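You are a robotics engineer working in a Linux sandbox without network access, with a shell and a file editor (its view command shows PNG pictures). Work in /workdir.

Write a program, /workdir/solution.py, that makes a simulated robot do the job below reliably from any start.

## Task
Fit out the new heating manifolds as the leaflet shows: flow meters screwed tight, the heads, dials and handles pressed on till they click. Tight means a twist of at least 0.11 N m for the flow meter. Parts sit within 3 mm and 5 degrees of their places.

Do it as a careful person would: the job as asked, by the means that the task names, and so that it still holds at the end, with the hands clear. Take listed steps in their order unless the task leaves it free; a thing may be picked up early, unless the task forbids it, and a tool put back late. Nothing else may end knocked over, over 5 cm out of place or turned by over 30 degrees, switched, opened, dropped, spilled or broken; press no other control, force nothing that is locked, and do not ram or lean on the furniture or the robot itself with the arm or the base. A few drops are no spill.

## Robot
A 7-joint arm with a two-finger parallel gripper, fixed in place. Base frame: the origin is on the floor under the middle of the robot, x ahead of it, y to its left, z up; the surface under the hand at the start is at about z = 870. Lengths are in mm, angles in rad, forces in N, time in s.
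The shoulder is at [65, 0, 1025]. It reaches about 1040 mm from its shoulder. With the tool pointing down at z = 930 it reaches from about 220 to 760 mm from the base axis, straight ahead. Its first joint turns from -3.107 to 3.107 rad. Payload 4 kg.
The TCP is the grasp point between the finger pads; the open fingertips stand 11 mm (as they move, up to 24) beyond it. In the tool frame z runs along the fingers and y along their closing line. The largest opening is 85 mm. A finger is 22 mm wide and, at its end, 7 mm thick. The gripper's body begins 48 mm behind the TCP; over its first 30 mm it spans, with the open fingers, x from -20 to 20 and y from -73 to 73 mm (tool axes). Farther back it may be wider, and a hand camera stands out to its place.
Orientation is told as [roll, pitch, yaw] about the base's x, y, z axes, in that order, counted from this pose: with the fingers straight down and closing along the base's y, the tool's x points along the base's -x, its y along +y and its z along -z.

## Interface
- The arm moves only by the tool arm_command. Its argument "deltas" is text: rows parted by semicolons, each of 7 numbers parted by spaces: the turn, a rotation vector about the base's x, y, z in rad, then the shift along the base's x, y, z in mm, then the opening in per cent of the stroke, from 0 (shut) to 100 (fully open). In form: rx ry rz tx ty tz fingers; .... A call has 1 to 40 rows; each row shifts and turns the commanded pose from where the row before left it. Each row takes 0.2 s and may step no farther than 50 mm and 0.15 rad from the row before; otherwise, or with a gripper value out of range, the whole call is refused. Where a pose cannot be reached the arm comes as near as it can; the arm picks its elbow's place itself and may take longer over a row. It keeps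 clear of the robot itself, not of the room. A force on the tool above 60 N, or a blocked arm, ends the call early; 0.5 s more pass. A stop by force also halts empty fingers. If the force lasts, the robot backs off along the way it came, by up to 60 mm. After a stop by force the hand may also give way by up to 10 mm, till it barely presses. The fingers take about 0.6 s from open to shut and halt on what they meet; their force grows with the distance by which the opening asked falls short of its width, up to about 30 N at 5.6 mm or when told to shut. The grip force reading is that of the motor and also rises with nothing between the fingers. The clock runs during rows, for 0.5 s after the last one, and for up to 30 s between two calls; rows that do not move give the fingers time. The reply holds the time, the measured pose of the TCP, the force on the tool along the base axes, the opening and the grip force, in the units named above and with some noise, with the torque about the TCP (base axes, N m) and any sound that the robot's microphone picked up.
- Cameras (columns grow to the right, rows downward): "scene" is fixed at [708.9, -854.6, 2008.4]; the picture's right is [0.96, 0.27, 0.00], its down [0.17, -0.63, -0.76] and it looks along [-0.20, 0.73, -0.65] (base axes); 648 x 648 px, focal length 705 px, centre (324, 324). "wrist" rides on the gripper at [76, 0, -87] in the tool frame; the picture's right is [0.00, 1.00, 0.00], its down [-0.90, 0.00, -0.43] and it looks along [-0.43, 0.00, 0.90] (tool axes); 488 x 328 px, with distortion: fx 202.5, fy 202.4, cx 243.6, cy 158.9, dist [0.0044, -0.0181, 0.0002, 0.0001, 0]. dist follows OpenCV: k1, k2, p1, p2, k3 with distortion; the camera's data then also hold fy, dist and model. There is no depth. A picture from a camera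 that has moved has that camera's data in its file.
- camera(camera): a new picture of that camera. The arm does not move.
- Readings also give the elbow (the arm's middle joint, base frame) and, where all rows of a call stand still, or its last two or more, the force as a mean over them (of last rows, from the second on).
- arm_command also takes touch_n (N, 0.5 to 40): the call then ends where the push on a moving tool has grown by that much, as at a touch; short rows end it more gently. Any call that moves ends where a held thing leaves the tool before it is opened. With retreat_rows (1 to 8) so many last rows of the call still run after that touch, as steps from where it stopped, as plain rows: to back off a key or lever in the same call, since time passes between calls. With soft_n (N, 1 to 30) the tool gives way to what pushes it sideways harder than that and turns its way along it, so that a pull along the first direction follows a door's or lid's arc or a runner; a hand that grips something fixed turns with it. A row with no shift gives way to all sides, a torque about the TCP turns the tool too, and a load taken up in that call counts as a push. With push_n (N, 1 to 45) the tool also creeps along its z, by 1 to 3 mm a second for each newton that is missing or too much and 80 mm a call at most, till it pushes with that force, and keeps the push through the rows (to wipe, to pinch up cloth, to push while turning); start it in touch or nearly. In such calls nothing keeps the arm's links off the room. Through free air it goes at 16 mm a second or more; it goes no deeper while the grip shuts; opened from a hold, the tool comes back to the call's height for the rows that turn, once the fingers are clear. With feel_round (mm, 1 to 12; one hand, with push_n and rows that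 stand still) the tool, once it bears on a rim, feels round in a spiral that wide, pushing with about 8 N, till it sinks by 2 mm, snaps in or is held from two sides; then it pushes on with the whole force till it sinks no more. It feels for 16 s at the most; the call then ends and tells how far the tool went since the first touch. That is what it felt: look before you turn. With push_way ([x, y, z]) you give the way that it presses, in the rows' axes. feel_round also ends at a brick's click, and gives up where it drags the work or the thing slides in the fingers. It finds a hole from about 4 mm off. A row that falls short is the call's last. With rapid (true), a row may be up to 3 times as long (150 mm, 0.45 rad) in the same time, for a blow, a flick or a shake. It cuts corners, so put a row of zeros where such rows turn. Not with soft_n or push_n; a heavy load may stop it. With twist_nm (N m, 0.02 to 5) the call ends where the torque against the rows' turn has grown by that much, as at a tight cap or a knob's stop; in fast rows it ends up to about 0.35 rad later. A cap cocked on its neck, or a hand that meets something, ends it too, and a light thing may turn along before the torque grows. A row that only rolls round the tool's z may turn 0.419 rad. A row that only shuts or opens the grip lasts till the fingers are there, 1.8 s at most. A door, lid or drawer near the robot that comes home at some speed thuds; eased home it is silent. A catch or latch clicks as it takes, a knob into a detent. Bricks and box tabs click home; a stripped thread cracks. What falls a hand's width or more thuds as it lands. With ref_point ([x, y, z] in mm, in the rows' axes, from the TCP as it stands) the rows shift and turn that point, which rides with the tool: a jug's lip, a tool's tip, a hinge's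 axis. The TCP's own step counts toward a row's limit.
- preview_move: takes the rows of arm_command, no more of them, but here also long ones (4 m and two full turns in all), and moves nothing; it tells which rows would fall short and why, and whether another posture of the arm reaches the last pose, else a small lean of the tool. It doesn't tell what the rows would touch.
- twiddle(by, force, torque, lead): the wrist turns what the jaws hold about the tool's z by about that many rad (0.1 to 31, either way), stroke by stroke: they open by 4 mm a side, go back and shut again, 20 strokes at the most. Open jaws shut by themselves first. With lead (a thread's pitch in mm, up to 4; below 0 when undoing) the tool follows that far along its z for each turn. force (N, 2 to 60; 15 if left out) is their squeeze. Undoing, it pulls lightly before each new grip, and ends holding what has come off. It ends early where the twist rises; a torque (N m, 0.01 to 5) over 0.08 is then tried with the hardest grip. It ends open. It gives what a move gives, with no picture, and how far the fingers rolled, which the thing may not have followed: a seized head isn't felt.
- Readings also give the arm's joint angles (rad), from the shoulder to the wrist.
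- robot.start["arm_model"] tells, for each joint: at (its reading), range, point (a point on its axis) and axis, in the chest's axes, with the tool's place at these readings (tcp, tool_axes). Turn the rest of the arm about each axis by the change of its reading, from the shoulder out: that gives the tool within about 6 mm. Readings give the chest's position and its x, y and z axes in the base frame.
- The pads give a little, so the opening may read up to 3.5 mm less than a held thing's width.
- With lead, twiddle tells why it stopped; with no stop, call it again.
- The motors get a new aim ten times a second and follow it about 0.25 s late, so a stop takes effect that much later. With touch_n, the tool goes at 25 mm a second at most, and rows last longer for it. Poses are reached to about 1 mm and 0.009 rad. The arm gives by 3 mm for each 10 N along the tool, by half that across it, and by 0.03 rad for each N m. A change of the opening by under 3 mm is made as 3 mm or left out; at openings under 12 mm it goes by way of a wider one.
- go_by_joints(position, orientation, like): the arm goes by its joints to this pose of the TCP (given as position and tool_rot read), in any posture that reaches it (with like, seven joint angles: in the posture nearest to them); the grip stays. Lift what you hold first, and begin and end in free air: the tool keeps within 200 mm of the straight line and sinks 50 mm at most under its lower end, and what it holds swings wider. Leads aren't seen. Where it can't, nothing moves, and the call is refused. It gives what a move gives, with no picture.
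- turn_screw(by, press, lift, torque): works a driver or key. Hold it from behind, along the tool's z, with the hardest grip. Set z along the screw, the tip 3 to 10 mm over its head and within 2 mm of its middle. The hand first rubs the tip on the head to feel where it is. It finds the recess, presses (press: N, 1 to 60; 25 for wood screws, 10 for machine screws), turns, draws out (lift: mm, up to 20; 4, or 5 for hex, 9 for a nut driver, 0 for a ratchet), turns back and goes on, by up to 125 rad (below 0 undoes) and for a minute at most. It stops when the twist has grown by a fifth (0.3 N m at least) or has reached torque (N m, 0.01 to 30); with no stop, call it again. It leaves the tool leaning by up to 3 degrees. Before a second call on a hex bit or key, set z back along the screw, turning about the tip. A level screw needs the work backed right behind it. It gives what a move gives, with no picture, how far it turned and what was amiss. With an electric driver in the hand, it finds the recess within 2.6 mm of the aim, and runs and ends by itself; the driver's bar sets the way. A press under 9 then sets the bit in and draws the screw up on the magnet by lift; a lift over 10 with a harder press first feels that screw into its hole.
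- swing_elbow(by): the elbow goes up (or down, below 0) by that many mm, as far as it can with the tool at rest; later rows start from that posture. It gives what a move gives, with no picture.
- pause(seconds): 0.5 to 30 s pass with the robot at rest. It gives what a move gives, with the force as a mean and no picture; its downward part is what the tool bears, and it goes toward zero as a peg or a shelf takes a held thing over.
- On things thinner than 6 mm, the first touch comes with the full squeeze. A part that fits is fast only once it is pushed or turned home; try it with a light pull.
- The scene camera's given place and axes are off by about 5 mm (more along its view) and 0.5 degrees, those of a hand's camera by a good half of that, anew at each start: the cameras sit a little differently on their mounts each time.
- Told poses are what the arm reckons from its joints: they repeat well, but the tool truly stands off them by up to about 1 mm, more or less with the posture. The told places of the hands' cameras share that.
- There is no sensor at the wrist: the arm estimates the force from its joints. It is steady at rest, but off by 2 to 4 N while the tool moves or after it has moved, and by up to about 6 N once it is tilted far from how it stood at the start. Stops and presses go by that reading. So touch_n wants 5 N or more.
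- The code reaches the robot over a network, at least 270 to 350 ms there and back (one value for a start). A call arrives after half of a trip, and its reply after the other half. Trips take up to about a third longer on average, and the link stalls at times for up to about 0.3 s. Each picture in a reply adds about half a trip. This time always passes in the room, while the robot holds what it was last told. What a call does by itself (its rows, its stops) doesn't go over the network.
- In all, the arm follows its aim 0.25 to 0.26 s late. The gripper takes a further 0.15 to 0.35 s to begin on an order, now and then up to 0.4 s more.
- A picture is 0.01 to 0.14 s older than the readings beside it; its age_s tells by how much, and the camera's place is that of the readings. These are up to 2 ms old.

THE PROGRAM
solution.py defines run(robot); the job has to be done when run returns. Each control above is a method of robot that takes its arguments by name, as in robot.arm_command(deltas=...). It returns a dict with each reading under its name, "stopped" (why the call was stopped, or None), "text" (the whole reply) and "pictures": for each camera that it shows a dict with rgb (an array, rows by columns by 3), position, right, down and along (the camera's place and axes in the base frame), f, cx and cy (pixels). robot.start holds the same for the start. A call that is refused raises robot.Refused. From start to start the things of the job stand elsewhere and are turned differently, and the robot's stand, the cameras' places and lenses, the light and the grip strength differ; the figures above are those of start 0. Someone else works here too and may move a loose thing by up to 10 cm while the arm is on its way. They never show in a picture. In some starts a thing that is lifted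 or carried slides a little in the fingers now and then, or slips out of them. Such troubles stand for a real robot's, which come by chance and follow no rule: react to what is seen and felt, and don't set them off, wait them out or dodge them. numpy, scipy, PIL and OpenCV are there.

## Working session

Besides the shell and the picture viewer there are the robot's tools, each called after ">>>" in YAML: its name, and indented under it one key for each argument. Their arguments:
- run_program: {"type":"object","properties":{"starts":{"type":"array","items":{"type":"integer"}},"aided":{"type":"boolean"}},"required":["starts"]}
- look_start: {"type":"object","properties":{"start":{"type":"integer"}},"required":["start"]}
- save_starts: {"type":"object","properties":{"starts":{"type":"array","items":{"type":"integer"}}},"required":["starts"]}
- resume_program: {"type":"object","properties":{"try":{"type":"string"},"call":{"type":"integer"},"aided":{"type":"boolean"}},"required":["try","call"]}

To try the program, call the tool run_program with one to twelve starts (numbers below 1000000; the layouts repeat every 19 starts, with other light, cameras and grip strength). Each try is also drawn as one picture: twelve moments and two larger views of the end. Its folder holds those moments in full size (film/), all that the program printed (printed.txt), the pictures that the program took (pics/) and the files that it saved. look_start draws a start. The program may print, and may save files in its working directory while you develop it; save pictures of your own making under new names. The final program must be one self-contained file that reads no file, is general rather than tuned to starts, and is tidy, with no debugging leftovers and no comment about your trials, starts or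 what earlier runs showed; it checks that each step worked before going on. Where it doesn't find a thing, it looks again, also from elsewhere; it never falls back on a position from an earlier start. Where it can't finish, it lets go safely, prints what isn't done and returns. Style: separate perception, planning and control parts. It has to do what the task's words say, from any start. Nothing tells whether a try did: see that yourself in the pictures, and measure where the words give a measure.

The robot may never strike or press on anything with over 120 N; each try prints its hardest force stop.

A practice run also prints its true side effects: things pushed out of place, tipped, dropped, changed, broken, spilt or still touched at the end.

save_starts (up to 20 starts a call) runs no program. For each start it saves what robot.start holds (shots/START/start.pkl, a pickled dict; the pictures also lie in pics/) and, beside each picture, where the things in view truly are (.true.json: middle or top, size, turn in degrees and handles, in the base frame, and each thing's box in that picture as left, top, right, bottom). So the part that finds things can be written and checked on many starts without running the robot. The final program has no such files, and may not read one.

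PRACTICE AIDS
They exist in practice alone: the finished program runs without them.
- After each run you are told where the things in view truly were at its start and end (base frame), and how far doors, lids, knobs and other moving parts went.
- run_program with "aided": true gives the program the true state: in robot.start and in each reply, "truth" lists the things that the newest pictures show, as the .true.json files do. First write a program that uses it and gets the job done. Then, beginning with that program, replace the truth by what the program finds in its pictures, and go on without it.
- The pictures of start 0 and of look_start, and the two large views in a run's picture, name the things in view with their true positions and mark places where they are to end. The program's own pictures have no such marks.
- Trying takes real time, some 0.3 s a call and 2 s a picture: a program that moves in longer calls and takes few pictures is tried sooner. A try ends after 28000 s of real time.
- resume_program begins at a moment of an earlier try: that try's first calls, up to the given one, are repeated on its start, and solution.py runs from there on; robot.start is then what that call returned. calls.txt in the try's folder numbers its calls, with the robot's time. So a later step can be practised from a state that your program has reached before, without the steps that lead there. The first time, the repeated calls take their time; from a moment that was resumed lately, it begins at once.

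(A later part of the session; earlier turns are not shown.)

>>> run_program:
  starts: [270,271,272,273,274,275,276,277]

```text
start 270: the program ran to its end; ended at 2185 s after 805 calls; force stops 0; side effects: none; picture: runs/057_start270/film.png
truly, at the start (base frame, mm): valve insert middle [377.0, 401.0, 888.0], turned 130.0 degrees; valve insert middle [489.0, 464.0, 888.0], turned -137.0 degrees; valve insert middle [382.0, 306.0, 888.0], turned -106.0 degrees; valve insert middle [652.0, 83.0, 888.0], turned 95.0 degrees; flow meter middle [599.0, 284.0, 883.0], turned -118.0 degrees; valve head middle [593.0, -71.0, 890.0], turned -135.0 degrees; flow meter middle [492.0, 93.0, 895.0], turned 93.0 degrees; valve head middle [419.0, -497.0, 890.0], turned 84.0 degrees; flow meter middle [581.0, 386.0, 883.0], turned -85.0 degrees; valve head middle [560.0, -397.0, 890.0], turned -136.0 degrees; flow meter middle [609.0, 235.0, 883.0], turned 65.0 degrees; valve head middle [540.0, -497.0, 890.0], turned -112.0 degrees; dial thermometer middle [388.0, 111.0, 886.0], turned -171.0 degrees; wing handle middle [486.0, -582.0, 878.0], turned 144.0 degrees; dial thermometer middle [420.0, 514.0, 886.0], turned -157.0 degrees; wing handle middle [530.0, -298.0, 878.0], turned 44.0 degrees
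truly, at the end (base frame, mm): flow meter middle [442.0, 15.0, 967.0], turned 139.0 degrees; valve head middle [526.0, -10.0, 964.0], turned -176.0 degrees; flow meter middle [442.0, -85.0, 967.0], turned 40.0 degrees; valve head middle [526.0, -160.0, 964.0], turned -173.0 degrees; flow meter middle [442.0, -135.0, 967.0], turned 19.0 degrees; valve head middle [526.0, -110.0, 964.0], turned 25.0 degrees; flow meter middle [442.0, -35.0, 967.0], turned 43.0 degrees; valve head middle [526.0, -60.0, 964.0], turned 14.0 degrees; dial thermometer middle [442.0, 73.0, 946.0], turned 109.0 degrees; wing handle middle [442.0, 138.0, 950.0], turned 90.0 degrees; dial thermometer middle [526.0, 73.0, 946.0], turned -136.0 degrees; wing handle middle [526.0, 138.0, 950.0], turned 90.0 degrees; brackets drawer middle [846.0, 54.0, 1063.0], slid to 0.0 (shut 0.0, open 160.0); dowels drawer middle [846.0, 54.0, 1145.0], slid to 0.0 (shut 0.0, open 160.0); coach screws drawer middle [846.0, 54.0, 981.0], slid to 0.0 (shut 0.0, open 160.0); brass pulls drawer middle [846.0, 231.0, 1145.0], slid to 0.0 (shut 0.0, open 160.0)
truly, parts that move: brackets drawer slides from 0 (shut) to 160 (open) mm: 0 at the start, 0 to 0 on the way, 0 at the end; dowels drawer slides from 0 (shut) to 160 (open) mm: 0 at the start, 0 to 0 on the way, 0 at the end; coach screws drawer slides from 0 (shut) to 160 (open) mm: 0 at the start, 0 to 0 on the way, 0 at the end; brass pulls drawer slides from 0 (shut) to 160 (open) mm: 0 at the start, 0 to 0 on the way, 0 at the end
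All parts are fitted.

start 271: the program ran to its end; ended at 2438 s after 949 calls; force stops 0; side effects: none; picture: runs/057_start271/film.png
truly, at the start (base frame, mm): valve insert middle [678.0, 156.0, 888.0], turned 159.0 degrees; valve insert middle [529.0, 288.0, 888.0], turned 153.0 degrees; valve insert middle [711.0, 319.0, 888.0], turned -17.0 degrees; valve insert middle [580.0, 305.0, 888.0], turned -31.0 degrees; flow meter middle [377.0, 365.0, 883.0], turned -79.0 degrees; valve head middle [653.0, 50.0, 890.0], turned 169.0 degrees; flow meter middle [375.0, 133.0, 883.0], turned -93.0 degrees; valve head middle [676.0, -172.0, 890.0], turned 87.0 degrees; flow meter middle [489.0, 205.0, 895.0], turned 64.0 degrees; valve head middle [548.0, -230.0, 890.0], turned -76.0 degrees; flow meter middle [617.0, 496.0, 883.0], turned -70.0 degrees; valve head middle [725.0, -290.0, 890.0], turned -1.0 degrees; dial thermometer middle [533.0, 529.0, 890.0], turned 5.0 degrees; wing handle middle [532.0, -363.0, 878.0], turned 48.0 degrees; dial thermometer middle [428.0, 568.0, 886.0], turned 28.0 degrees; wing handle middle [468.0, -275.0, 878.0], turned -33.0 degrees
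truly, at the end (base frame, mm): flow meter middle [442.0, -35.0, 967.0], turned -74.0 degrees; valve head middle [526.0, 90.0, 963.0], turned -177.0 degrees; flow meter middle [442.0, 65.0, 967.0], turned -162.0 degrees; valve head middle [526.0, 40.0, 964.0], turned 109.0 degrees; flow meter middle [442.0, 15.0, 967.0], turned -45.0 degrees; valve head middle [526.0, -10.0, 963.0], turned 16.0 degrees; flow meter middle [442.0, 115.0, 967.0], turned 109.0 degrees; valve head middle [526.0, -60.0, 964.0], turned 25.0 degrees; dial thermometer middle [442.0, 173.0, 946.0], turned 114.0 degrees; wing handle middle [442.0, 238.0, 950.0], turned -90.0 degrees; dial thermometer middle [526.0, 173.0, 946.0], turned 56.0 degrees; wing handle middle [526.0, 238.0, 950.0], turned 90.0 degrees; brackets drawer middle [846.0, 154.0, 1063.0], slid to 0.0 (shut 0.0, open 160.0); dowels drawer middle [846.0, 154.0, 1145.0], slid to 0.0 (shut 0.0, open 160.0); coach screws drawer middle [846.0, 154.0, 981.0], slid to 0.0 (shut 0.0, open 160.0); beech dowel middle [863.0, 125.0, 1133.0], turned -77.0 degrees
truly, parts that move: brackets drawer slides from 0 (shut) to 160 (open) mm: 0 at the start, 0 to 0 on the way, 0 at the end; dowels drawer slides from 0 (shut) to 160 (open) mm: 0 at the start, 0 to 0 on the way, 0 at the end; coach screws drawer slides from 0 (shut) to 160 (open) mm: 0 at the start, 0 to 0 on the way, 0 at the end
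Setback: the part slipped out of the fingers.
Setback: the part slipped out of the fingers.
All parts are fitted.

start 272: the program ran to its end; ended at 2194 s after 818 calls; force stops 0; side effects: none; picture: runs/057_start272/film.png
truly, at the start (base frame, mm): valve insert middle [526.0, -254.0, 888.0], turned 46.0 degrees; valve insert middle [580.0, -390.0, 888.0], turned 77.0 degrees; valve insert middle [506.0, -452.0, 888.0], turned 2.0 degrees; valve insert middle [692.0, -113.0, 888.0], turned 125.0 degrees; flow meter middle [533.0, -332.0, 883.0], turned -57.0 degrees; valve head middle [34.0, -685.0, 890.0], turned 176.0 degrees; flow meter middle [593.0, 7.0, 883.0], turned -67.0 degrees; valve head middle [227.0, -735.0, 890.0], turned -58.0 degrees; flow meter middle [674.0, -210.0, 883.0], turned -172.0 degrees; valve head middle [-10.0, -586.0, 890.0], turned -164.0 degrees; flow meter middle [400.0, -493.0, 883.0], turned 115.0 degrees; valve head middle [222.0, -585.0, 890.0], turned -19.0 degrees; dial thermometer middle [658.0, -52.0, 886.0], turned -6.0 degrees; wing handle middle [121.0, -698.0, 878.0], turned 47.0 degrees; dial thermometer middle [492.0, -147.0, 895.0], turned 165.0 degrees; wing handle middle [84.0, -531.0, 878.0], turned -29.0 degrees
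truly, at the end (base frame, mm): flow meter middle [252.0, -373.0, 967.0], turned 94.0 degrees; valve head middle [259.0, -485.0, 964.0], turned 4.0 degrees; flow meter middle [217.0, -408.0, 967.0], turned -41.0 degrees; valve head middle [294.0, -450.0, 964.0], turned 142.0 degrees; flow meter middle [288.0, -337.0, 967.0], turned 147.0 degrees; valve head middle [330.0, -414.0, 964.0], turned 47.0 degrees; flow meter middle [323.0, -302.0, 967.0], turned 50.0 degrees; valve head middle [365.0, -379.0, 964.0], turned -116.0 degrees; dial thermometer middle [364.0, -261.0, 946.0], turned -31.0 degrees; wing handle middle [410.0, -215.0, 950.0], turned -135.0 degrees; dial thermometer middle [424.0, -320.0, 946.0], turned 127.0 degrees; wing handle middle [470.0, -274.0, 950.0], turned 45.0 degrees; brackets drawer middle [636.0, -560.0, 1063.0], slid to 0.0 (shut 0.0, open 160.0); dowels drawer middle [636.0, -560.0, 1145.0], slid to 0.0 (shut 0.0, open 160.0); coach screws drawer middle [636.0, -560.0, 981.0], slid to 0.0 (shut 0.0, open 160.0); nickel bars drawer middle [761.0, -435.0, 1063.0], slid to 0.0 (shut 0.0, open 160.0)
truly, parts that move: brackets drawer slides from 0 (shut) to 160 (open) mm: 0 at the start, 0 to 0 on the way, 0 at the end; dowels drawer slides from 0 (shut) to 160 (open) mm: 0 at the start, 0 to 0 on the way, 0 at the end; coach screws drawer slides from 0 (shut) to 160 (open) mm: 0 at the start, 0 to 0 on the way, 0 at the end; nickel bars drawer slides from 0 (shut) to 160 (open) mm: 0 at the start, 0 to 0 on the way, 0 at the end
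Setback: the red handle is not where it was.
All parts are fitted.

start 273: the program ran to its end; ended at 2035 s after 749 calls; force stops 0; side effects: none; picture: runs/057_start273/film.png
truly, at the start (base frame, mm): valve insert middle [342.0, 633.0, 888.0], turned 18.0 degrees; valve insert middle [459.0, 535.0, 888.0], turned 151.0 degrees; valve insert middle [-10.0, 634.0, 888.0], turned -27.0 degrees; valve insert middle [201.0, 624.0, 888.0], turned -94.0 degrees; flow meter middle [163.0, 687.0, 883.0], turned -168.0 degrees; valve head middle [661.0, -88.0, 890.0], turned 169.0 degrees; flow meter middle [434.0, 408.0, 883.0], turned -11.0 degrees; valve head middle [644.0, 273.0, 890.0], turned -10.0 degrees; flow meter middle [257.0, 599.0, 883.0], turned -153.0 degrees; valve head middle [520.0, 25.0, 890.0], turned -43.0 degrees; flow meter middle [97.0, 709.0, 883.0], turned 43.0 degrees; valve head middle [414.0, 112.0, 890.0], turned -34.0 degrees; dial thermometer middle [251.0, 437.0, 898.0], turned 67.0 degrees; wing handle middle [574.0, 149.0, 878.0], turned -52.0 degrees; dial thermometer middle [356.0, 463.0, 886.0], turned 21.0 degrees; wing handle middle [696.0, 102.0, 878.0], turned -10.0 degrees
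truly, at the end (base frame, mm): flow meter middle [408.0, 217.0, 967.0], turned -104.0 degrees; valve head middle [485.0, 259.0, 964.0], turned -111.0 degrees; flow meter middle [302.0, 323.0, 967.0], turned 100.0 degrees; valve head middle [450.0, 294.0, 964.0], turned -81.0 degrees; flow meter middle [373.0, 253.0, 967.0], turned -70.0 degrees; valve head middle [414.0, 330.0, 964.0], turned 63.0 degrees; flow meter middle [337.0, 288.0, 967.0], turned -164.0 degrees; valve head middle [379.0, 365.0, 964.0], turned 41.0 degrees; dial thermometer middle [261.0, 364.0, 946.0], turned -125.0 degrees; wing handle middle [215.0, 410.0, 950.0], turned 135.0 degrees; dial thermometer middle [320.0, 424.0, 946.0], turned -101.0 degrees; wing handle middle [274.0, 470.0, 950.0], turned -45.0 degrees; nickel bars drawer middle [435.0, 761.0, 1063.0], slid to 0.0 (shut 0.0, open 160.0); brass pulls drawer middle [435.0, 761.0, 1145.0], slid to 0.0 (shut 0.0, open 160.0); brackets drawer middle [560.0, 636.0, 1063.0], slid to 0.0 (shut 0.0, open 160.0); dowels drawer middle [560.0, 636.0, 1145.0], slid to 0.0 (shut 0.0, open 160.0)
truly, parts that move: nickel bars drawer slides from 0 (shut) to 160 (open) mm: 0 at the start, 0 to 0 on the way, 0 at the end; brass pulls drawer slides from 0 (shut) to 160 (open) mm: 0 at the start, 0 to 0 on the way, 0 at the end; brackets drawer slides from 0 (shut) to 160 (open) mm: 0 at the start, 0 to 0 on the way, 0 at the end; dowels drawer slides from 0 (shut) to 160 (open) mm: 0 at the start, 0 to 0 on the way, 0 at the end
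All parts are fitted.

start 274: the program ran to its end; ended at 2435 s after 940 calls; force stops 0; side effects: none; picture: runs/057_start274/film.png
truly, at the start (base frame, mm): valve insert middle [637.0, 340.0, 888.0], turned 20.0 degrees; valve insert middle [648.0, 189.0, 888.0], turned 58.0 degrees; valve insert middle [667.0, 259.0, 888.0], turned -12.0 degrees; valve insert middle [633.0, 139.0, 888.0], turned -141.0 degrees; flow meter middle [604.0, 410.0, 883.0], turned 90.0 degrees; valve head middle [632.0, -126.0, 890.0], turned 169.0 degrees; flow meter middle [598.0, 66.0, 883.0], turned 65.0 degrees; valve head middle [502.0, -405.0, 890.0], turned 91.0 degrees; flow meter middle [542.0, 432.0, 883.0], turned -123.0 degrees; valve head middle [619.0, -440.0, 890.0], turned -152.0 degrees; flow meter middle [591.0, 5.0, 884.0], turned -49.0 degrees; valve head middle [508.0, -497.0, 890.0], turned 176.0 degrees; dial thermometer middle [484.0, 124.0, 898.0], turned -32.0 degrees; wing handle middle [566.0, -258.0, 878.0], turned -172.0 degrees; dial thermometer middle [421.0, 467.0, 886.0], turned -32.0 degrees; wing handle middle [432.0, -469.0, 878.0], turned 165.0 degrees
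truly, at the end (base frame, mm): flow meter middle [442.0, -85.0, 967.0], turned 140.0 degrees; valve head middle [526.0, -10.0, 964.0], turned 12.0 degrees; flow meter middle [442.0, 15.0, 967.0], turned -98.0 degrees; valve head middle [526.0, -160.0, 963.0], turned -17.0 degrees; flow meter middle [442.0, -35.0, 967.0], turned -44.0 degrees; valve head middle [526.0, -60.0, 963.0], turned 34.0 degrees; flow meter middle [442.0, -135.0, 967.0], turned -65.0 degrees; valve head middle [526.0, -110.0, 963.0], turned -163.0 degrees; dial thermometer middle [442.0, 73.0, 946.0], turned 2.0 degrees; wing handle middle [442.0, 138.0, 950.0], turned -90.0 degrees; dial thermometer middle [526.0, 73.0, 946.0], turned 134.0 degrees; wing handle middle [526.0, 138.0, 950.0], turned -90.0 degrees; brackets drawer middle [846.0, 54.0, 1063.0], slid to 0.0 (shut 0.0, open 160.0); dowels drawer middle [846.0, 54.0, 1145.0], slid to 0.0 (shut 0.0, open 160.0); coach screws drawer middle [846.0, 54.0, 981.0], slid to 0.0 (shut 0.0, open 160.0); nickel bars drawer middle [846.0, 231.0, 1063.0], slid to 0.0 (shut 0.0, open 160.0)
truly, parts that move: brackets drawer slides from 0 (shut) to 160 (open) mm: 0 at the start, 0 to 0 on the way, 0 at the end; dowels drawer slides from 0 (shut) to 160 (open) mm: 0 at the start, 0 to 0 on the way, 0 at the end; coach screws drawer slides from 0 (shut) to 160 (open) mm: 0 at the start, 0 to 0 on the way, 0 at the end; nickel bars drawer slides from 0 (shut) to 160 (open) mm: 0 at the start, 0 to 0 on the way, 0 at the end
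Setback: the part slipped out of the fingers.
Setback: the part slipped out of the fingers.
Setback: the part slipped out of the fingers.
Setback: the flow meter is not where it was.
Setback: the part slipped out of the fingers.
All parts are fitted.

start 275: the program ran to its end; ended at 2147 s after 791 calls; force stops 0; side effects: none; picture: runs/057_start275/film.png
truly, at the start (base frame, mm): valve insert middle [547.0, 173.0, 888.0], turned -163.0 degrees; valve insert middle [615.0, 22.0, 888.0], turned 69.0 degrees; valve insert middle [552.0, 107.0, 888.0], turned -86.0 degrees; valve insert middle [530.0, 289.0, 888.0], turned 96.0 degrees; flow meter middle [454.0, 441.0, 883.0], turned -34.0 degrees; valve head middle [419.0, -434.0, 890.0], turned 58.0 degrees; flow meter middle [544.0, 1.0, 883.0], turned -29.0 degrees; valve head middle [452.0, -345.0, 890.0], turned 157.0 degrees; flow meter middle [576.0, 380.0, 883.0], turned 130.0 degrees; valve head middle [653.0, -163.0, 890.0], turned -37.0 degrees; flow meter middle [541.0, -51.0, 883.0], turned 49.0 degrees; valve head middle [642.0, -422.0, 890.0], turned 8.0 degrees; dial thermometer middle [655.0, 159.0, 886.0], turned 54.0 degrees; wing handle middle [603.0, -290.0, 878.0], turned -18.0 degrees; dial thermometer middle [402.0, 304.0, 895.0], turned 106.0 degrees; wing handle middle [520.0, -249.0, 878.0], turned 82.0 degrees
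truly, at the end (base frame, mm): flow meter middle [392.0, -135.0, 967.0], turned 23.0 degrees; valve head middle [476.0, -110.0, 964.0], turned -174.0 degrees; flow meter middle [392.0, -35.0, 967.0], turned -112.0 degrees; valve head middle [476.0, -60.0, 964.0], turned -153.0 degrees; flow meter middle [392.0, -85.0, 967.0], turned -166.0 degrees; valve head middle [476.0, -160.0, 964.0], turned -177.0 degrees; flow meter middle [392.0, 15.0, 967.0], turned 38.0 degrees; valve head middle [476.0, -10.0, 964.0], turned -14.0 degrees; dial thermometer middle [392.0, 73.0, 946.0], turned 57.0 degrees; wing handle middle [392.0, 138.0, 950.0], turned -90.0 degrees; dial thermometer middle [476.0, 73.0, 946.0], turned 35.0 degrees; wing handle middle [476.0, 138.0, 950.0], turned 90.0 degrees; nickel bars drawer middle [796.0, 231.0, 1063.0], slid to 0.0 (shut 0.0, open 160.0); brass pulls drawer middle [796.0, 231.0, 1145.0], slid to 0.0 (shut 0.0, open 160.0); brackets drawer middle [796.0, 54.0, 1063.0], slid to 0.0 (shut 0.0, open 160.0); dowels drawer middle [796.0, 54.0, 1145.0], slid to 0.0 (shut 0.0, open 160.0)
truly, parts that move: nickel bars drawer slides from 0 (shut) to 160 (open) mm: 0 at the start, 0 to 0 on the way, 0 at the end; brass pulls drawer slides from 0 (shut) to 160 (open) mm: 0 at the start, 0 to 0 on the way, 0 at the end; brackets drawer slides from 0 (shut) to 160 (open) mm: 0 at the start, 0 to 0 on the way, 0 at the end; dowels drawer slides from 0 (shut) to 160 (open) mm: 0 at the start, 0 to 0 on the way, 0 at the end
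Setback: the valve insert is not where it was.
All parts are fitted.

start 276: the program ran to its end; ended at 2440 s after 917 calls; force stops 0; side effects: none; picture: runs/057_start276/film.png
truly, at the start (base frame, mm): valve insert middle [561.0, 203.0, 888.0], turned -97.0 degrees; valve insert middle [545.0, 305.0, 888.0], turned 87.0 degrees; valve insert middle [289.0, 295.0, 888.0], turned -17.0 degrees; valve insert middle [519.0, 208.0, 888.0], turned 100.0 degrees; flow meter middle [503.0, 459.0, 883.0], turned 110.0 degrees; valve head middle [424.0, -200.0, 890.0], turned 117.0 degrees; flow meter middle [423.0, 540.0, 883.0], turned 178.0 degrees; valve head middle [520.0, 16.0, 890.0], turned 88.0 degrees; flow meter middle [457.0, 226.0, 895.0], turned -94.0 degrees; valve head middle [331.0, -287.0, 890.0], turned -56.0 degrees; flow meter middle [310.0, 533.0, 883.0], turned 177.0 degrees; valve head middle [465.0, -396.0, 890.0], turned 49.0 degrees; dial thermometer middle [433.0, 304.0, 883.0], turned 43.0 degrees; wing handle middle [613.0, -213.0, 878.0], turned 52.0 degrees; dial thermometer middle [529.0, 378.0, 886.0], turned 145.0 degrees; wing handle middle [323.0, -172.0, 878.0], turned 33.0 degrees
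truly, at the end (base frame, mm): flow meter middle [342.0, 115.0, 967.0], turned -107.0 degrees; valve head middle [426.0, 90.0, 964.0], turned 4.0 degrees; flow meter middle [342.0, 15.0, 967.0], turned 16.0 degrees; valve head middle [426.0, -60.0, 964.0], turned 35.0 degrees; flow meter middle [342.0, -35.0, 967.0], turned -146.0 degrees; valve head middle [426.0, -10.0, 964.0], turned 155.0 degrees; flow meter middle [342.0, 65.0, 967.0], turned -175.0 degrees; valve head middle [426.0, 40.0, 964.0], turned -150.0 degrees; dial thermometer middle [342.0, 173.0, 946.0], turned 75.0 degrees; wing handle middle [342.0, 238.0, 950.0], turned 90.0 degrees; dial thermometer middle [426.0, 173.0, 946.0], turned 108.0 degrees; wing handle middle [426.0, 238.0, 950.0], turned 90.0 degrees; nickel bars drawer middle [746.0, 331.0, 1063.0], slid to 0.0 (shut 0.0, open 160.0); brass pulls drawer middle [746.0, 331.0, 1145.0], slid to 0.0 (shut 0.0, open 160.0); brackets drawer middle [746.0, 154.0, 1063.0], slid to 0.0 (shut 0.0, open 160.0); dowels drawer middle [746.0, 154.0, 1145.0], slid to 0.0 (shut 0.0, open 160.0)
truly, parts that move: nickel bars drawer slides from 0 (shut) to 160 (open) mm: 0 at the start, 0 to 0 on the way, 0 at the end; brass pulls drawer slides from 0 (shut) to 160 (open) mm: 0 at the start, 0 to 0 on the way, 0 at the end; brackets drawer slides from 0 (shut) to 160 (open) mm: 0 at the start, 0 to 0 on the way, 0 at the end; dowels drawer slides from 0 (shut) to 160 (open) mm: 0 at the start, 0 to 0 on the way, 0 at the end
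Setback: the part slipped out of the fingers.
Setback: the flow meter did not go on.
All parts are fitted.

start 277: the program ran to its end; ended at 2078 s after 783 calls; force stops 0; side effects: none; picture: runs/057_start277/film.png
truly, at the start (base frame, mm): valve insert middle [564.0, 354.0, 888.0], turned 17.0 degrees; valve insert middle [333.0, 255.0, 888.0], turned 64.0 degrees; valve insert middle [654.0, 193.0, 888.0], turned 21.0 degrees; valve insert middle [375.0, 600.0, 888.0], turned -149.0 degrees; flow meter middle [327.0, 399.0, 883.0], turned -96.0 degrees; valve head middle [472.0, -353.0, 890.0], turned -110.0 degrees; flow meter middle [324.0, 177.0, 886.0], turned -135.0 degrees; valve head middle [573.0, -318.0, 890.0], turned 101.0 degrees; flow meter middle [591.0, 154.0, 883.0], turned 98.0 degrees; valve head middle [424.0, -210.0, 890.0], turned 111.0 degrees; flow meter middle [321.0, 326.0, 883.0], turned -97.0 degrees; valve head middle [573.0, -107.0, 890.0], turned 85.0 degrees; dial thermometer middle [636.0, 373.0, 886.0], turned 143.0 degrees; wing handle middle [398.0, -335.0, 878.0], turned 90.0 degrees; dial thermometer middle [434.0, 167.0, 898.0], turned 56.0 degrees; wing handle middle [430.0, -457.0, 878.0], turned -157.0 degrees
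truly, at the end (base frame, mm): flow meter middle [392.0, -35.0, 967.0], turned 38.0 degrees; valve head middle [476.0, 90.0, 964.0], turned -15.0 degrees; flow meter middle [392.0, 115.0, 967.0], turned 154.0 degrees; valve head middle [476.0, -60.0, 964.0], turned -4.0 degrees; flow meter middle [392.0, 65.0, 967.0], turned 156.0 degrees; valve head middle [476.0, -10.0, 964.0], turned -48.0 degrees; flow meter middle [392.0, 15.0, 967.0], turned -40.0 degrees; valve head middle [476.0, 40.0, 964.0], turned 16.0 degrees; dial thermometer middle [392.0, 173.0, 946.0], turned 33.0 degrees; wing handle middle [392.0, 238.0, 950.0], turned 90.0 degrees; dial thermometer middle [476.0, 173.0, 946.0], turned 177.0 degrees; wing handle middle [476.0, 238.0, 950.0], turned -90.0 degrees; brackets drawer middle [796.0, 154.0, 1063.0], slid to 0.0 (shut 0.0, open 160.0); dowels drawer middle [796.0, 154.0, 1145.0], slid to 0.0 (shut 0.0, open 160.0); coach screws drawer middle [796.0, 154.0, 981.0], slid to 0.0 (shut 0.0, open 160.0); nickel bars drawer middle [796.0, 331.0, 1063.0], slid to 0.0 (shut 0.0, open 160.0)
truly, parts that move: brackets drawer slides from 0 (shut) to 160 (open) mm: 0 at the start, 0 to 0 on the way, 0 at the end; dowels drawer slides from 0 (shut) to 160 (open) mm: 0 at the start, 0 to 0 on the way, 0 at the end; coach screws drawer slides from 0 (shut) to 160 (open) mm: 0 at the start, 0 to 0 on the way, 0 at the end; nickel bars drawer slides from 0 (shut) to 160 (open) mm: 0 at the start, 0 to 0 on the way, 0 at the end
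Setback: the valve insert is not where it was.
Setback: the part slipped out of the fingers.
Setback: the part slipped out of the fingers.
Setback: the part slipped out of the fingers.
All parts are fitted.
```

View /workdir/runs/057_start276/film.png

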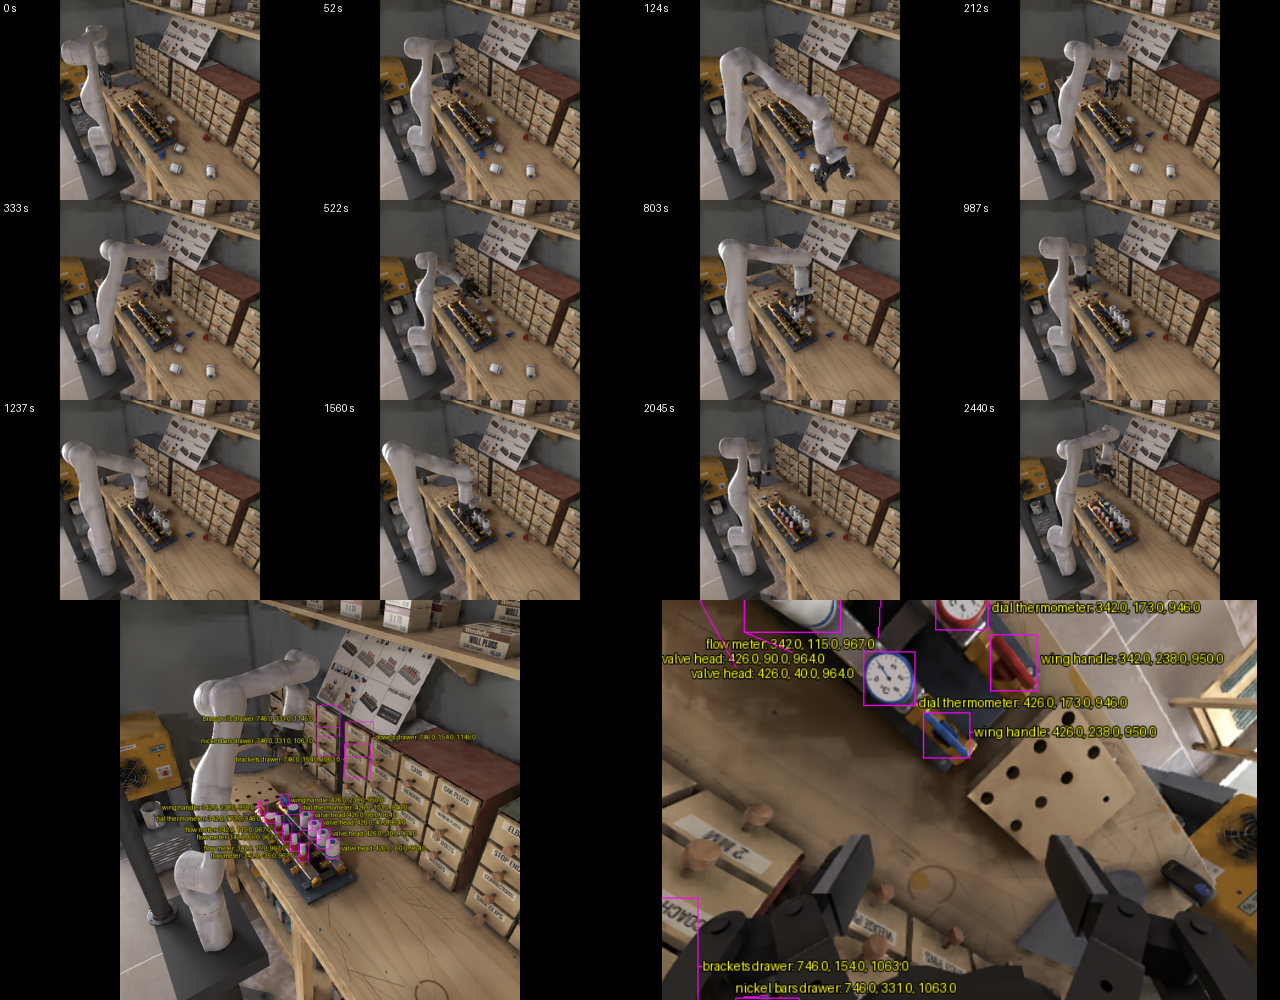

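>>> run_program:
  starts: [278,279,280,281,282,283,284,285]

```text
start 278: the program ran to its end; ended at 2414 s after 923 calls; force stops 0; side effects: none; picture: runs/058_start278/film.png
truly, at the start (base frame, mm): valve insert middle [516.0, 306.0, 888.0], turned -70.0 degrees; valve insert middle [713.0, 158.0, 888.0], turned -98.0 degrees; valve insert middle [658.0, 351.0, 888.0], turned -139.0 degrees; valve insert middle [640.0, 211.0, 888.0], turned -97.0 degrees; flow meter middle [413.0, 272.0, 895.0], turned -86.0 degrees; valve head middle [508.0, -335.0, 890.0], turned 167.0 degrees; flow meter middle [476.0, 268.0, 895.0], turned -104.0 degrees; valve head middle [649.0, -304.0, 890.0], turned 104.0 degrees; flow meter middle [662.0, 490.0, 883.0], turned -39.0 degrees; valve head middle [429.0, -411.0, 890.0], turned 78.0 degrees; flow meter middle [483.0, 194.0, 895.0], turned 122.0 degrees; valve head middle [659.0, -41.0, 890.0], turned 100.0 degrees; dial thermometer middle [684.0, 434.0, 886.0], turned 93.0 degrees; wing handle middle [663.0, -141.0, 878.0], turned 70.0 degrees; dial thermometer middle [421.0, 568.0, 886.0], turned 77.0 degrees; wing handle middle [583.0, -123.0, 878.0], turned 116.0 degrees
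truly, at the end (base frame, mm): flow meter middle [442.0, -35.0, 967.0], turned -101.0 degrees; valve head middle [526.0, 90.0, 964.0], turned -72.0 degrees; flow meter middle [442.0, 65.0, 967.0], turned 51.0 degrees; valve head middle [526.0, 40.0, 963.0], turned -68.0 degrees; flow meter middle [442.0, 115.0, 967.0], turned -63.0 degrees; valve head middle [526.0, -10.0, 964.0], turned -127.0 degrees; flow meter middle [442.0, 15.0, 967.0], turned -85.0 degrees; valve head middle [526.0, -60.0, 964.0], turned -67.0 degrees; dial thermometer middle [442.0, 173.0, 946.0], turned -5.0 degrees; wing handle middle [442.0, 238.0, 950.0], turned 90.0 degrees; dial thermometer middle [526.0, 173.0, 946.0], turned -62.0 degrees; wing handle middle [526.0, 238.0, 950.0], turned -90.0 degrees; brackets drawer middle [846.0, 154.0, 1063.0], slid to 0.0 (shut 0.0, open 160.0); jointing biscuit middle [806.0, 18.0, 1130.0], turned -88.0 degrees; dowels drawer middle [846.0, 154.0, 1145.0], slid to 0.0 (shut 0.0, open 160.0); coach screws drawer middle [846.0, 154.0, 981.0], slid to 0.0 (shut 0.0, open 160.0)
truly, parts that move: brackets drawer slides from 0 (shut) to 160 (open) mm: 0 at the start, 0 to 0 on the way, 0 at the end; dowels drawer slides from 0 (shut) to 160 (open) mm: 0 at the start, 0 to 0 on the way, 0 at the end; coach screws drawer slides from 0 (shut) to 160 (open) mm: 0 at the start, 0 to 0 on the way, 0 at the end
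All parts are fitted.

start 279: the program ran to its end; ended at 2059 s after 731 calls; force stops 0; side effects: none; picture: runs/058_start279/film.png
truly, at the start (base frame, mm): valve insert middle [590.0, 131.0, 888.0], turned -1.0 degrees; valve insert middle [476.0, 319.0, 888.0], turned 18.0 degrees; valve insert middle [276.0, 198.0, 888.0], turned 65.0 degrees; valve insert middle [493.0, 398.0, 888.0], turned 119.0 degrees; flow meter middle [509.0, 68.0, 883.0], turned 139.0 degrees; valve head middle [303.0, -343.0, 890.0], turned -170.0 degrees; flow meter middle [529.0, 280.0, 883.0], turned -84.0 degrees; valve head middle [366.0, -503.0, 890.0], turned 158.0 degrees; flow meter middle [312.0, 382.0, 883.0], turned 136.0 degrees; valve head middle [567.0, -505.0, 890.0], turned -41.0 degrees; flow meter middle [552.0, 112.0, 883.0], turned 11.0 degrees; valve head middle [489.0, -148.0, 890.0], turned 75.0 degrees; dial thermometer middle [418.0, 154.0, 883.0], turned -21.0 degrees; wing handle middle [454.0, -316.0, 878.0], turned 56.0 degrees; dial thermometer middle [333.0, 320.0, 895.0], turned -90.0 degrees; wing handle middle [346.0, -579.0, 878.0], turned -159.0 degrees
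truly, at the end (base frame, mm): flow meter middle [342.0, -35.0, 967.0], turned 71.0 degrees; valve head middle [426.0, -210.0, 963.0], turned 176.0 degrees; flow meter middle [342.0, -185.0, 967.0], turned -64.0 degrees; valve head middle [426.0, -160.0, 964.0], turned -12.0 degrees; flow meter middle [342.0, -85.0, 967.0], turned -111.0 degrees; valve head middle [426.0, -110.0, 964.0], turned 4.0 degrees; flow meter middle [342.0, -135.0, 967.0], turned -118.0 degrees; valve head middle [426.0, -60.0, 964.0], turned 5.0 degrees; dial thermometer middle [342.0, 23.0, 946.0], turned 101.0 degrees; wing handle middle [342.0, 88.0, 950.0], turned -90.0 degrees; dial thermometer middle [426.0, 23.0, 946.0], turned 129.0 degrees; wing handle middle [426.0, 88.0, 950.0], turned 90.0 degrees; brackets drawer middle [746.0, 4.0, 1063.0], slid to 0.0 (shut 0.0, open 160.0); dowels drawer middle [746.0, 4.0, 1145.0], slid to 0.0 (shut 0.0, open 160.0); nickel bars drawer middle [746.0, 181.0, 1063.0], slid to 0.0 (shut 0.0, open 160.0); brass pulls drawer middle [746.0, 181.0, 1145.0], slid to 0.0 (shut 0.0, open 160.0)
truly, parts that move: brackets drawer slides from 0 (shut) to 160 (open) mm: 0 at the start, 0 to 0 on the way, 0 at the end; dowels drawer slides from 0 (shut) to 160 (open) mm: 0 at the start, 0 to 0 on the way, 0 at the end; nickel bars drawer slides from 0 (shut) to 160 (open) mm: 0 at the start, 0 to 0 on the way, 0 at the end; brass pulls drawer slides from 0 (shut) to 160 (open) mm: 0 at the start, 0 to 0 on the way, 0 at the end
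All parts are fitted.

start 280: the program ran to its end; ended at 2096 s after 773 calls; force stops 0; side effects: none; picture: runs/058_start280/film.png
truly, at the start (base frame, mm): valve insert middle [445.0, 561.0, 888.0], turned -31.0 degrees; valve insert middle [328.0, 171.0, 888.0], turned -149.0 degrees; valve insert middle [667.0, 201.0, 888.0], turned -17.0 degrees; valve insert middle [591.0, 142.0, 888.0], turned 174.0 degrees; flow meter middle [508.0, 297.0, 883.0], turned 165.0 degrees; valve head middle [343.0, -179.0, 890.0], turned 149.0 degrees; flow meter middle [538.0, 108.0, 883.0], turned 10.0 degrees; valve head middle [365.0, -342.0, 890.0], turned 75.0 degrees; flow meter middle [426.0, 28.0, 895.0], turned 87.0 degrees; valve head middle [440.0, -172.0, 890.0], turned -30.0 degrees; flow meter middle [539.0, 409.0, 883.0], turned 63.0 degrees; valve head middle [444.0, -272.0, 890.0], turned -89.0 degrees; dial thermometer middle [336.0, 277.0, 886.0], turned -112.0 degrees; wing handle middle [525.0, -253.0, 878.0], turned -10.0 degrees; dial thermometer middle [367.0, 590.0, 886.0], turned 109.0 degrees; wing handle middle [460.0, -414.0, 878.0], turned -97.0 degrees
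truly, at the end (base frame, mm): flow meter middle [392.0, 65.0, 967.0], turned -76.0 degrees; valve head middle [476.0, 40.0, 964.0], turned -134.0 degrees; flow meter middle [392.0, 115.0, 967.0], turned 36.0 degrees; valve head middle [476.0, -60.0, 964.0], turned -134.0 degrees; flow meter middle [392.0, -35.0, 967.0], turned 172.0 degrees; valve head middle [476.0, 90.0, 964.0], turned -90.0 degrees; flow meter middle [392.0, 15.0, 967.0], turned 145.0 degrees; valve head middle [476.0, -10.0, 964.0], turned -166.0 degrees; dial thermometer middle [392.0, 173.0, 946.0], turned 46.0 degrees; wing handle middle [392.0, 238.0, 950.0], turned 90.0 degrees; dial thermometer middle [476.0, 173.0, 946.0], turned 20.0 degrees; wing handle middle [476.0, 238.0, 950.0], turned 90.0 degrees; beech dowel middle [781.0, 129.0, 1133.0], turned -94.0 degrees; brackets drawer middle [796.0, 154.0, 1063.0], slid to 0.0 (shut 0.0, open 160.0); dowels drawer middle [796.0, 154.0, 1145.0], slid to 0.0 (shut 0.0, open 160.0); coach screws drawer middle [796.0, 154.0, 981.0], slid to 0.0 (shut 0.0, open 160.0)
truly, parts that move: brackets drawer slides from 0 (shut) to 160 (open) mm: 0 at the start, 0 to 0 on the way, 0 at the end; dowels drawer slides from 0 (shut) to 160 (open) mm: 0 at the start, 0 to 0 on the way, 0 at the end; coach screws drawer slides from 0 (shut) to 160 (open) mm: 0 at the start, 0 to 0 on the way, 0 at the end
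Setback: the flow meter is hard to get at; others go first.
All parts are fitted.

start 281: the program ran to its end; ended at 2008 s after 745 calls; force stops 0; side effects: none; picture: runs/058_start281/film.png
truly, at the start (base frame, mm): valve insert middle [383.0, 403.0, 888.0], turned 81.0 degrees; valve insert middle [692.0, 145.0, 888.0], turned 55.0 degrees; valve insert middle [396.0, 451.0, 888.0], turned -138.0 degrees; valve insert middle [390.0, 188.0, 888.0], turned 119.0 degrees; flow meter middle [590.0, 321.0, 883.0], turned -79.0 degrees; valve head middle [485.0, -398.0, 890.0], turned -15.0 degrees; flow meter middle [464.0, 434.0, 883.0], turned -111.0 degrees; valve head middle [678.0, -85.0, 890.0], turned 13.0 degrees; flow meter middle [544.0, 421.0, 883.0], turned -156.0 degrees; valve head middle [455.0, -523.0, 890.0], turned 123.0 degrees; flow meter middle [588.0, 192.0, 883.0], turned 125.0 degrees; valve head middle [596.0, -121.0, 890.0], turned 6.0 degrees; dial thermometer middle [380.0, 302.0, 883.0], turned -98.0 degrees; wing handle middle [663.0, -201.0, 878.0], turned -18.0 degrees; dial thermometer middle [607.0, 249.0, 886.0], turned 5.0 degrees; wing handle middle [583.0, -476.0, 878.0], turned -70.0 degrees
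truly, at the end (base frame, mm): flow meter middle [442.0, -35.0, 967.0], turned -166.0 degrees; valve head middle [526.0, -110.0, 964.0], turned 26.0 degrees; flow meter middle [442.0, -85.0, 967.0], turned 27.0 degrees; valve head middle [526.0, -60.0, 963.0], turned 134.0 degrees; flow meter middle [442.0, -135.0, 967.0], turned -146.0 degrees; valve head middle [526.0, -160.0, 964.0], turned -150.0 degrees; flow meter middle [442.0, 15.0, 967.0], turned -118.0 degrees; valve head middle [526.0, -10.0, 964.0], turned -27.0 degrees; dial thermometer middle [442.0, 73.0, 946.0], turned -57.0 degrees; wing handle middle [442.0, 138.0, 950.0], turned 90.0 degrees; dial thermometer middle [526.0, 73.0, 946.0], turned 20.0 degrees; wing handle middle [526.0, 138.0, 950.0], turned 90.0 degrees; brackets drawer middle [846.0, 54.0, 1063.0], slid to 0.0 (shut 0.0, open 160.0); dowels drawer middle [846.0, 54.0, 1145.0], slid to 0.0 (shut 0.0, open 160.0); coach screws drawer middle [846.0, 54.0, 981.0], slid to 0.0 (shut 0.0, open 160.0); nickel bars drawer middle [846.0, 231.0, 1063.0], slid to 0.0 (shut 0.0, open 160.0)
truly, parts that move: brackets drawer slides from 0 (shut) to 160 (open) mm: 0 at the start, 0 to 0 on the way, 0 at the end; dowels drawer slides from 0 (shut) to 160 (open) mm: 0 at the start, 0 to 0 on the way, 0 at the end; coach screws drawer slides from 0 (shut) to 160 (open) mm: 0 at the start, 0 to 0 on the way, 0 at the end; nickel bars drawer slides from 0 (shut) to 160 (open) mm: 0 at the start, 0 to 0 on the way, 0 at the end
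All parts are fitted.

start 282: the program ran to its end; ended at 2305 s after 868 calls; force stops 0; side effects: none; picture: runs/058_start282/film.png
truly, at the start (base frame, mm): valve insert middle [659.0, 288.0, 888.0], turned -12.0 degrees; valve insert middle [452.0, 248.0, 888.0], turned -116.0 degrees; valve insert middle [335.0, 87.0, 888.0], turned 34.0 degrees; valve insert middle [558.0, 304.0, 888.0], turned 9.0 degrees; flow meter middle [328.0, 343.0, 883.0], turned -82.0 degrees; valve head middle [370.0, -294.0, 890.0], turned 141.0 degrees; flow meter middle [567.0, 120.0, 883.0], turned 178.0 degrees; valve head middle [608.0, -416.0, 890.0], turned -155.0 degrees; flow meter middle [529.0, 31.0, 887.0], turned 25.0 degrees; valve head middle [571.0, -87.0, 890.0], turned -152.0 degrees; flow meter middle [430.0, 141.0, 895.0], turned 97.0 degrees; valve head middle [531.0, -312.0, 890.0], turned 15.0 degrees; dial thermometer middle [340.0, 465.0, 883.0], turned 41.0 degrees; wing handle middle [475.0, -222.0, 878.0], turned -131.0 degrees; dial thermometer middle [322.0, 181.0, 890.0], turned -90.0 degrees; wing handle middle [476.0, -407.0, 878.0], turned 172.0 degrees
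truly, at the end (base frame, mm): flow meter middle [392.0, -85.0, 967.0], turned 165.0 degrees; valve head middle [476.0, -110.0, 964.0], turned -40.0 degrees; flow meter middle [392.0, 15.0, 967.0], turned 76.0 degrees; valve head middle [476.0, -60.0, 964.0], turned 125.0 degrees; flow meter middle [392.0, 65.0, 967.0], turned -126.0 degrees; valve head middle [476.0, -10.0, 964.0], turned 105.0 degrees; flow meter middle [392.0, -35.0, 967.0], turned 27.0 degrees; valve head middle [476.0, 40.0, 964.0], turned -162.0 degrees; dial thermometer middle [392.0, 123.0, 946.0], turned -180.0 degrees; wing handle middle [392.0, 188.0, 950.0], turned 90.0 degrees; dial thermometer middle [476.0, 123.0, 946.0], turned -90.0 degrees; wing handle middle [476.0, 188.0, 950.0], turned 90.0 degrees; nickel bars drawer middle [796.0, 281.0, 1063.0], slid to 0.0 (shut 0.0, open 160.0); brass pulls drawer middle [796.0, 281.0, 1145.0], slid to 0.0 (shut 0.0, open 160.0); brackets drawer middle [796.0, 104.0, 1063.0], slid to 0.0 (shut 0.0, open 160.0); dowels drawer middle [796.0, 104.0, 1145.0], slid to 0.0 (shut 0.0, open 160.0)
truly, parts that move: nickel bars drawer slides from 0 (shut) to 160 (open) mm: 0 at the start, 0 to 0 on the way, 0 at the end; brass pulls drawer slides from 0 (shut) to 160 (open) mm: 0 at the start, 0 to 0 on the way, 0 at the end; brackets drawer slides from 0 (shut) to 160 (open) mm: 0 at the start, 0 to 0 on the way, 0 at the end; dowels drawer slides from 0 (shut) to 160 (open) mm: 0 at the start, 0 to 0 on the way, 0 at the end
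Setback: the part slipped out of the fingers.
Setback: the part slipped out of the fingers.
All parts are fitted.

start 283: the program ran to its end; ended at 2334 s after 883 calls; force stops 0; side effects: none; picture: runs/058_start283/film.png
truly, at the start (base frame, mm): valve insert middle [667.0, -49.0, 888.0], turned -31.0 degrees; valve insert middle [384.0, 49.0, 888.0], turned -124.0 degrees; valve insert middle [376.0, 145.0, 888.0], turned -126.0 degrees; valve insert middle [712.0, 55.0, 888.0], turned -145.0 degrees; flow meter middle [478.0, -12.0, 895.0], turned -101.0 degrees; valve head middle [384.0, -356.0, 890.0], turned 115.0 degrees; flow meter middle [601.0, -85.0, 883.0], turned -99.0 degrees; valve head middle [650.0, -264.0, 890.0], turned -147.0 degrees; flow meter middle [595.0, 2.0, 883.0], turned -54.0 degrees; valve head middle [487.0, -565.0, 890.0], turned -12.0 degrees; flow meter middle [548.0, 322.0, 883.0], turned 7.0 degrees; valve head middle [531.0, -371.0, 890.0], turned 72.0 degrees; dial thermometer middle [663.0, 158.0, 886.0], turned -150.0 degrees; wing handle middle [583.0, -525.0, 878.0], turned 58.0 degrees; dial thermometer middle [390.0, 364.0, 886.0], turned -97.0 degrees; wing handle middle [422.0, -494.0, 878.0], turned 174.0 degrees
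truly, at the end (base frame, mm): flow meter middle [442.0, -235.0, 967.0], turned -175.0 degrees; valve head middle [526.0, -160.0, 964.0], turned -136.0 degrees; flow meter middle [442.0, -85.0, 967.0], turned 75.0 degrees; valve head middle [526.0, -260.0, 964.0], turned 26.0 degrees; flow meter middle [442.0, -135.0, 967.0], turned 56.0 degrees; valve head middle [526.0, -210.0, 963.0], turned -161.0 degrees; flow meter middle [442.0, -185.0, 967.0], turned -18.0 degrees; valve head middle [526.0, -110.0, 964.0], turned 174.0 degrees; dial thermometer middle [442.0, -27.0, 946.0], turned 128.0 degrees; wing handle middle [442.0, 38.0, 950.0], turned -90.0 degrees; dial thermometer middle [526.0, -27.0, 946.0], turned -74.0 degrees; wing handle middle [526.0, 38.0, 950.0], turned 90.0 degrees; brackets drawer middle [846.0, -46.0, 1063.0], slid to 0.0 (shut 0.0, open 160.0); dowels drawer middle [846.0, -46.0, 1145.0], slid to 0.0 (shut 0.0, open 160.0); coach screws drawer middle [846.0, -46.0, 981.0], slid to 0.0 (shut 0.0, open 160.0); blocks drawer middle [846.0, -182.0, 1063.0], slid to 0.0 (shut 0.0, open 160.0)
truly, parts that move: brackets drawer slides from 0 (shut) to 160 (open) mm: 0 at the start, 0 to 0 on the way, 0 at the end; dowels drawer slides from 0 (shut) to 160 (open) mm: 0 at the start, 0 to 0 on the way, 0 at the end; coach screws drawer slides from 0 (shut) to 160 (open) mm: 0 at the start, 0 to 0 on the way, 0 at the end; blocks drawer slides from 0 (shut) to 160 (open) mm: 0 at the start, 0 to 0 on the way, 0 at the end
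All parts are fitted.

start 284: the program ran to its end; ended at 2261 s after 855 calls; force stops 0; side effects: none; picture: runs/058_start284/film.png
truly, at the start (base frame, mm): valve insert middle [284.0, 83.0, 888.0], turned -154.0 degrees; valve insert middle [428.0, 148.0, 888.0], turned -149.0 degrees; valve insert middle [585.0, -12.0, 888.0], turned -170.0 degrees; valve insert middle [284.0, 141.0, 888.0], turned 101.0 degrees; flow meter middle [520.0, -9.0, 883.0], turned 30.0 degrees; valve head middle [258.0, -53.0, 890.0], turned 174.0 degrees; flow meter middle [504.0, 299.0, 883.0], turned 42.0 degrees; valve head middle [343.0, -510.0, 890.0], turned 168.0 degrees; flow meter middle [483.0, -84.0, 883.0], turned -22.0 degrees; valve head middle [555.0, -246.0, 890.0], turned -92.0 degrees; flow meter middle [500.0, 48.0, 883.0], turned 96.0 degrees; valve head middle [386.0, -611.0, 890.0], turned 7.0 degrees; dial thermometer middle [332.0, 460.0, 886.0], turned 72.0 degrees; wing handle middle [610.0, -381.0, 878.0], turned -113.0 degrees; dial thermometer middle [438.0, 416.0, 887.0], turned 80.0 degrees; wing handle middle [422.0, -359.0, 878.0], turned 121.0 degrees
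truly, at the end (base frame, mm): flow meter middle [342.0, -85.0, 967.0], turned -163.0 degrees; valve head middle [426.0, -60.0, 964.0], turned 173.0 degrees; flow meter middle [342.0, -185.0, 967.0], turned 15.0 degrees; valve head middle [426.0, -160.0, 964.0], turned 57.0 degrees; flow meter middle [342.0, -135.0, 967.0], turned 142.0 degrees; valve head middle [426.0, -110.0, 964.0], turned 22.0 degrees; flow meter middle [342.0, -35.0, 967.0], turned -75.0 degrees; valve head middle [426.0, -210.0, 964.0], turned 56.0 degrees; dial thermometer middle [342.0, 23.0, 946.0], turned -124.0 degrees; wing handle middle [342.0, 88.0, 950.0], turned -90.0 degrees; dial thermometer middle [426.0, 23.0, 946.0], turned -162.0 degrees; wing handle middle [426.0, 88.0, 950.0], turned 90.0 degrees; brackets drawer middle [746.0, 4.0, 1063.0], slid to 0.0 (shut 0.0, open 160.0); dowels drawer middle [746.0, 4.0, 1145.0], slid to 0.0 (shut 0.0, open 160.0); nickel bars drawer middle [746.0, 181.0, 1063.0], slid to 0.0 (shut 0.0, open 160.0); brass pulls drawer middle [746.0, 181.0, 1145.0], slid to 0.0 (shut 0.0, open 160.0)
truly, parts that move: washers drawer slides from 0 (shut) to 160 (open) mm: 0 at the start, 0 to 0 on the way, 0 at the end; nickel bars drawer slides from 0 (shut) to 160 (open) mm: 0 at the start, 0 to 0 on the way, 0 at the end; mending drawer slides from 0 (shut) to 160 (open) mm: 0 at the start, 0 to 0 on the way, 0 at the end; mirror plates drawer slides from 0 (shut) to 160 (open) mm: 0 at the start, 0 to 0 on the way, 0 at the end; inserts drawer slides from 0 (shut) to 160 (open) mm: 0 at the start, 0 to 0 on the way, 0 at the end; red packer drawer slides from 0 (shut) to 160 (open) mm: 0 at the start, 0 to 0 on the way, 0 at the end; blocks drawer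 slides from 0 (shut) to 160 (open) mm: 0 at the start, 0 to 0 on the way, 0 at the end; keys drawer slides from 0 (shut) to 160 (open) mm: -0 at the start, -0 to -0 on the way, -0 at the end
Setback: the valve head is not where it was.
All parts are fitted.

start 285: the program ran to its end; ended at 2485 s after 937 calls; force stops 0; side effects: none; picture: runs/058_start285/film.png
truly, at the start (base frame, mm): valve insert middle [292.0, 478.0, 888.0], turned 49.0 degrees; valve insert middle [146.0, 354.0, 888.0], turned -173.0 degrees; valve insert middle [-51.0, 535.0, 888.0], turned -155.0 degrees; valve insert middle [-30.0, 510.0, 881.0], turned 36.0 degrees; flow meter middle [238.0, 302.0, 895.0], turned 149.0 degrees; valve head middle [629.0, -11.0, 890.0], turned 9.0 degrees; flow meter middle [190.0, 396.0, 883.0], turned 149.0 degrees; valve head middle [600.0, 171.0, 890.0], turned 51.0 degrees; flow meter middle [226.0, 505.0, 883.0], turned 142.0 degrees; valve head middle [680.0, 77.0, 890.0], turned 174.0 degrees; flow meter middle [332.0, 425.0, 883.0], turned 19.0 degrees; valve head middle [511.0, 326.0, 890.0], turned -133.0 degrees; dial thermometer middle [11.0, 589.0, 886.0], turned -47.0 degrees; wing handle middle [703.0, -171.0, 878.0], turned 109.0 degrees; dial thermometer middle [102.0, 582.0, 886.0], turned -70.0 degrees; wing handle middle [786.0, 69.0, 878.0], turned -126.0 degrees
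truly, at the end (base frame, mm): flow meter middle [337.0, 146.0, 967.0], turned -94.0 degrees; valve head middle [379.0, 224.0, 964.0], turned 67.0 degrees; flow meter middle [373.0, 111.0, 967.0], turned -36.0 degrees; valve head middle [344.0, 259.0, 963.0], turned -29.0 degrees; flow meter middle [267.0, 217.0, 967.0], turned -151.0 degrees; valve head middle [414.0, 188.0, 964.0], turned 158.0 degrees; flow meter middle [302.0, 182.0, 967.0], turned -39.0 degrees; valve head middle [450.0, 153.0, 964.0], turned 154.0 degrees; dial thermometer middle [226.0, 258.0, 946.0], turned -141.0 degrees; wing handle middle [180.0, 304.0, 950.0], turned 135.0 degrees; dial thermometer middle [285.0, 318.0, 946.0], turned 155.0 degrees; wing handle middle [239.0, 363.0, 950.0], turned 135.0 degrees; brackets drawer middle [524.0, 530.0, 1063.0], slid to 0.0 (shut 0.0, open 160.0); dowels drawer middle [524.0, 530.0, 1145.0], slid to 0.0 (shut 0.0, open 160.0); nickel bars drawer middle [399.0, 655.0, 1063.0], slid to 0.0 (shut 0.0, open 160.0); brass pulls drawer middle [399.0, 655.0, 1145.0], slid to 0.0 (shut 0.0, open 160.0)
truly, parts that move: brackets drawer slides from 0 (shut) to 160 (open) mm: 0 at the start, 0 to 0 on the way, 0 at the end; dowels drawer slides from 0 (shut) to 160 (open) mm: 0 at the start, 0 to 0 on the way, 0 at the end; nickel bars drawer slides from 0 (shut) to 160 (open) mm: 0 at the start, 0 to 0 on the way, 0 at the end; brass pulls drawer slides from 0 (shut) to 160 (open) mm: 0 at the start, 0 to 0 on the way, 0 at the end
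Setback: the valve insert did not go on.
All parts are fitted.
```

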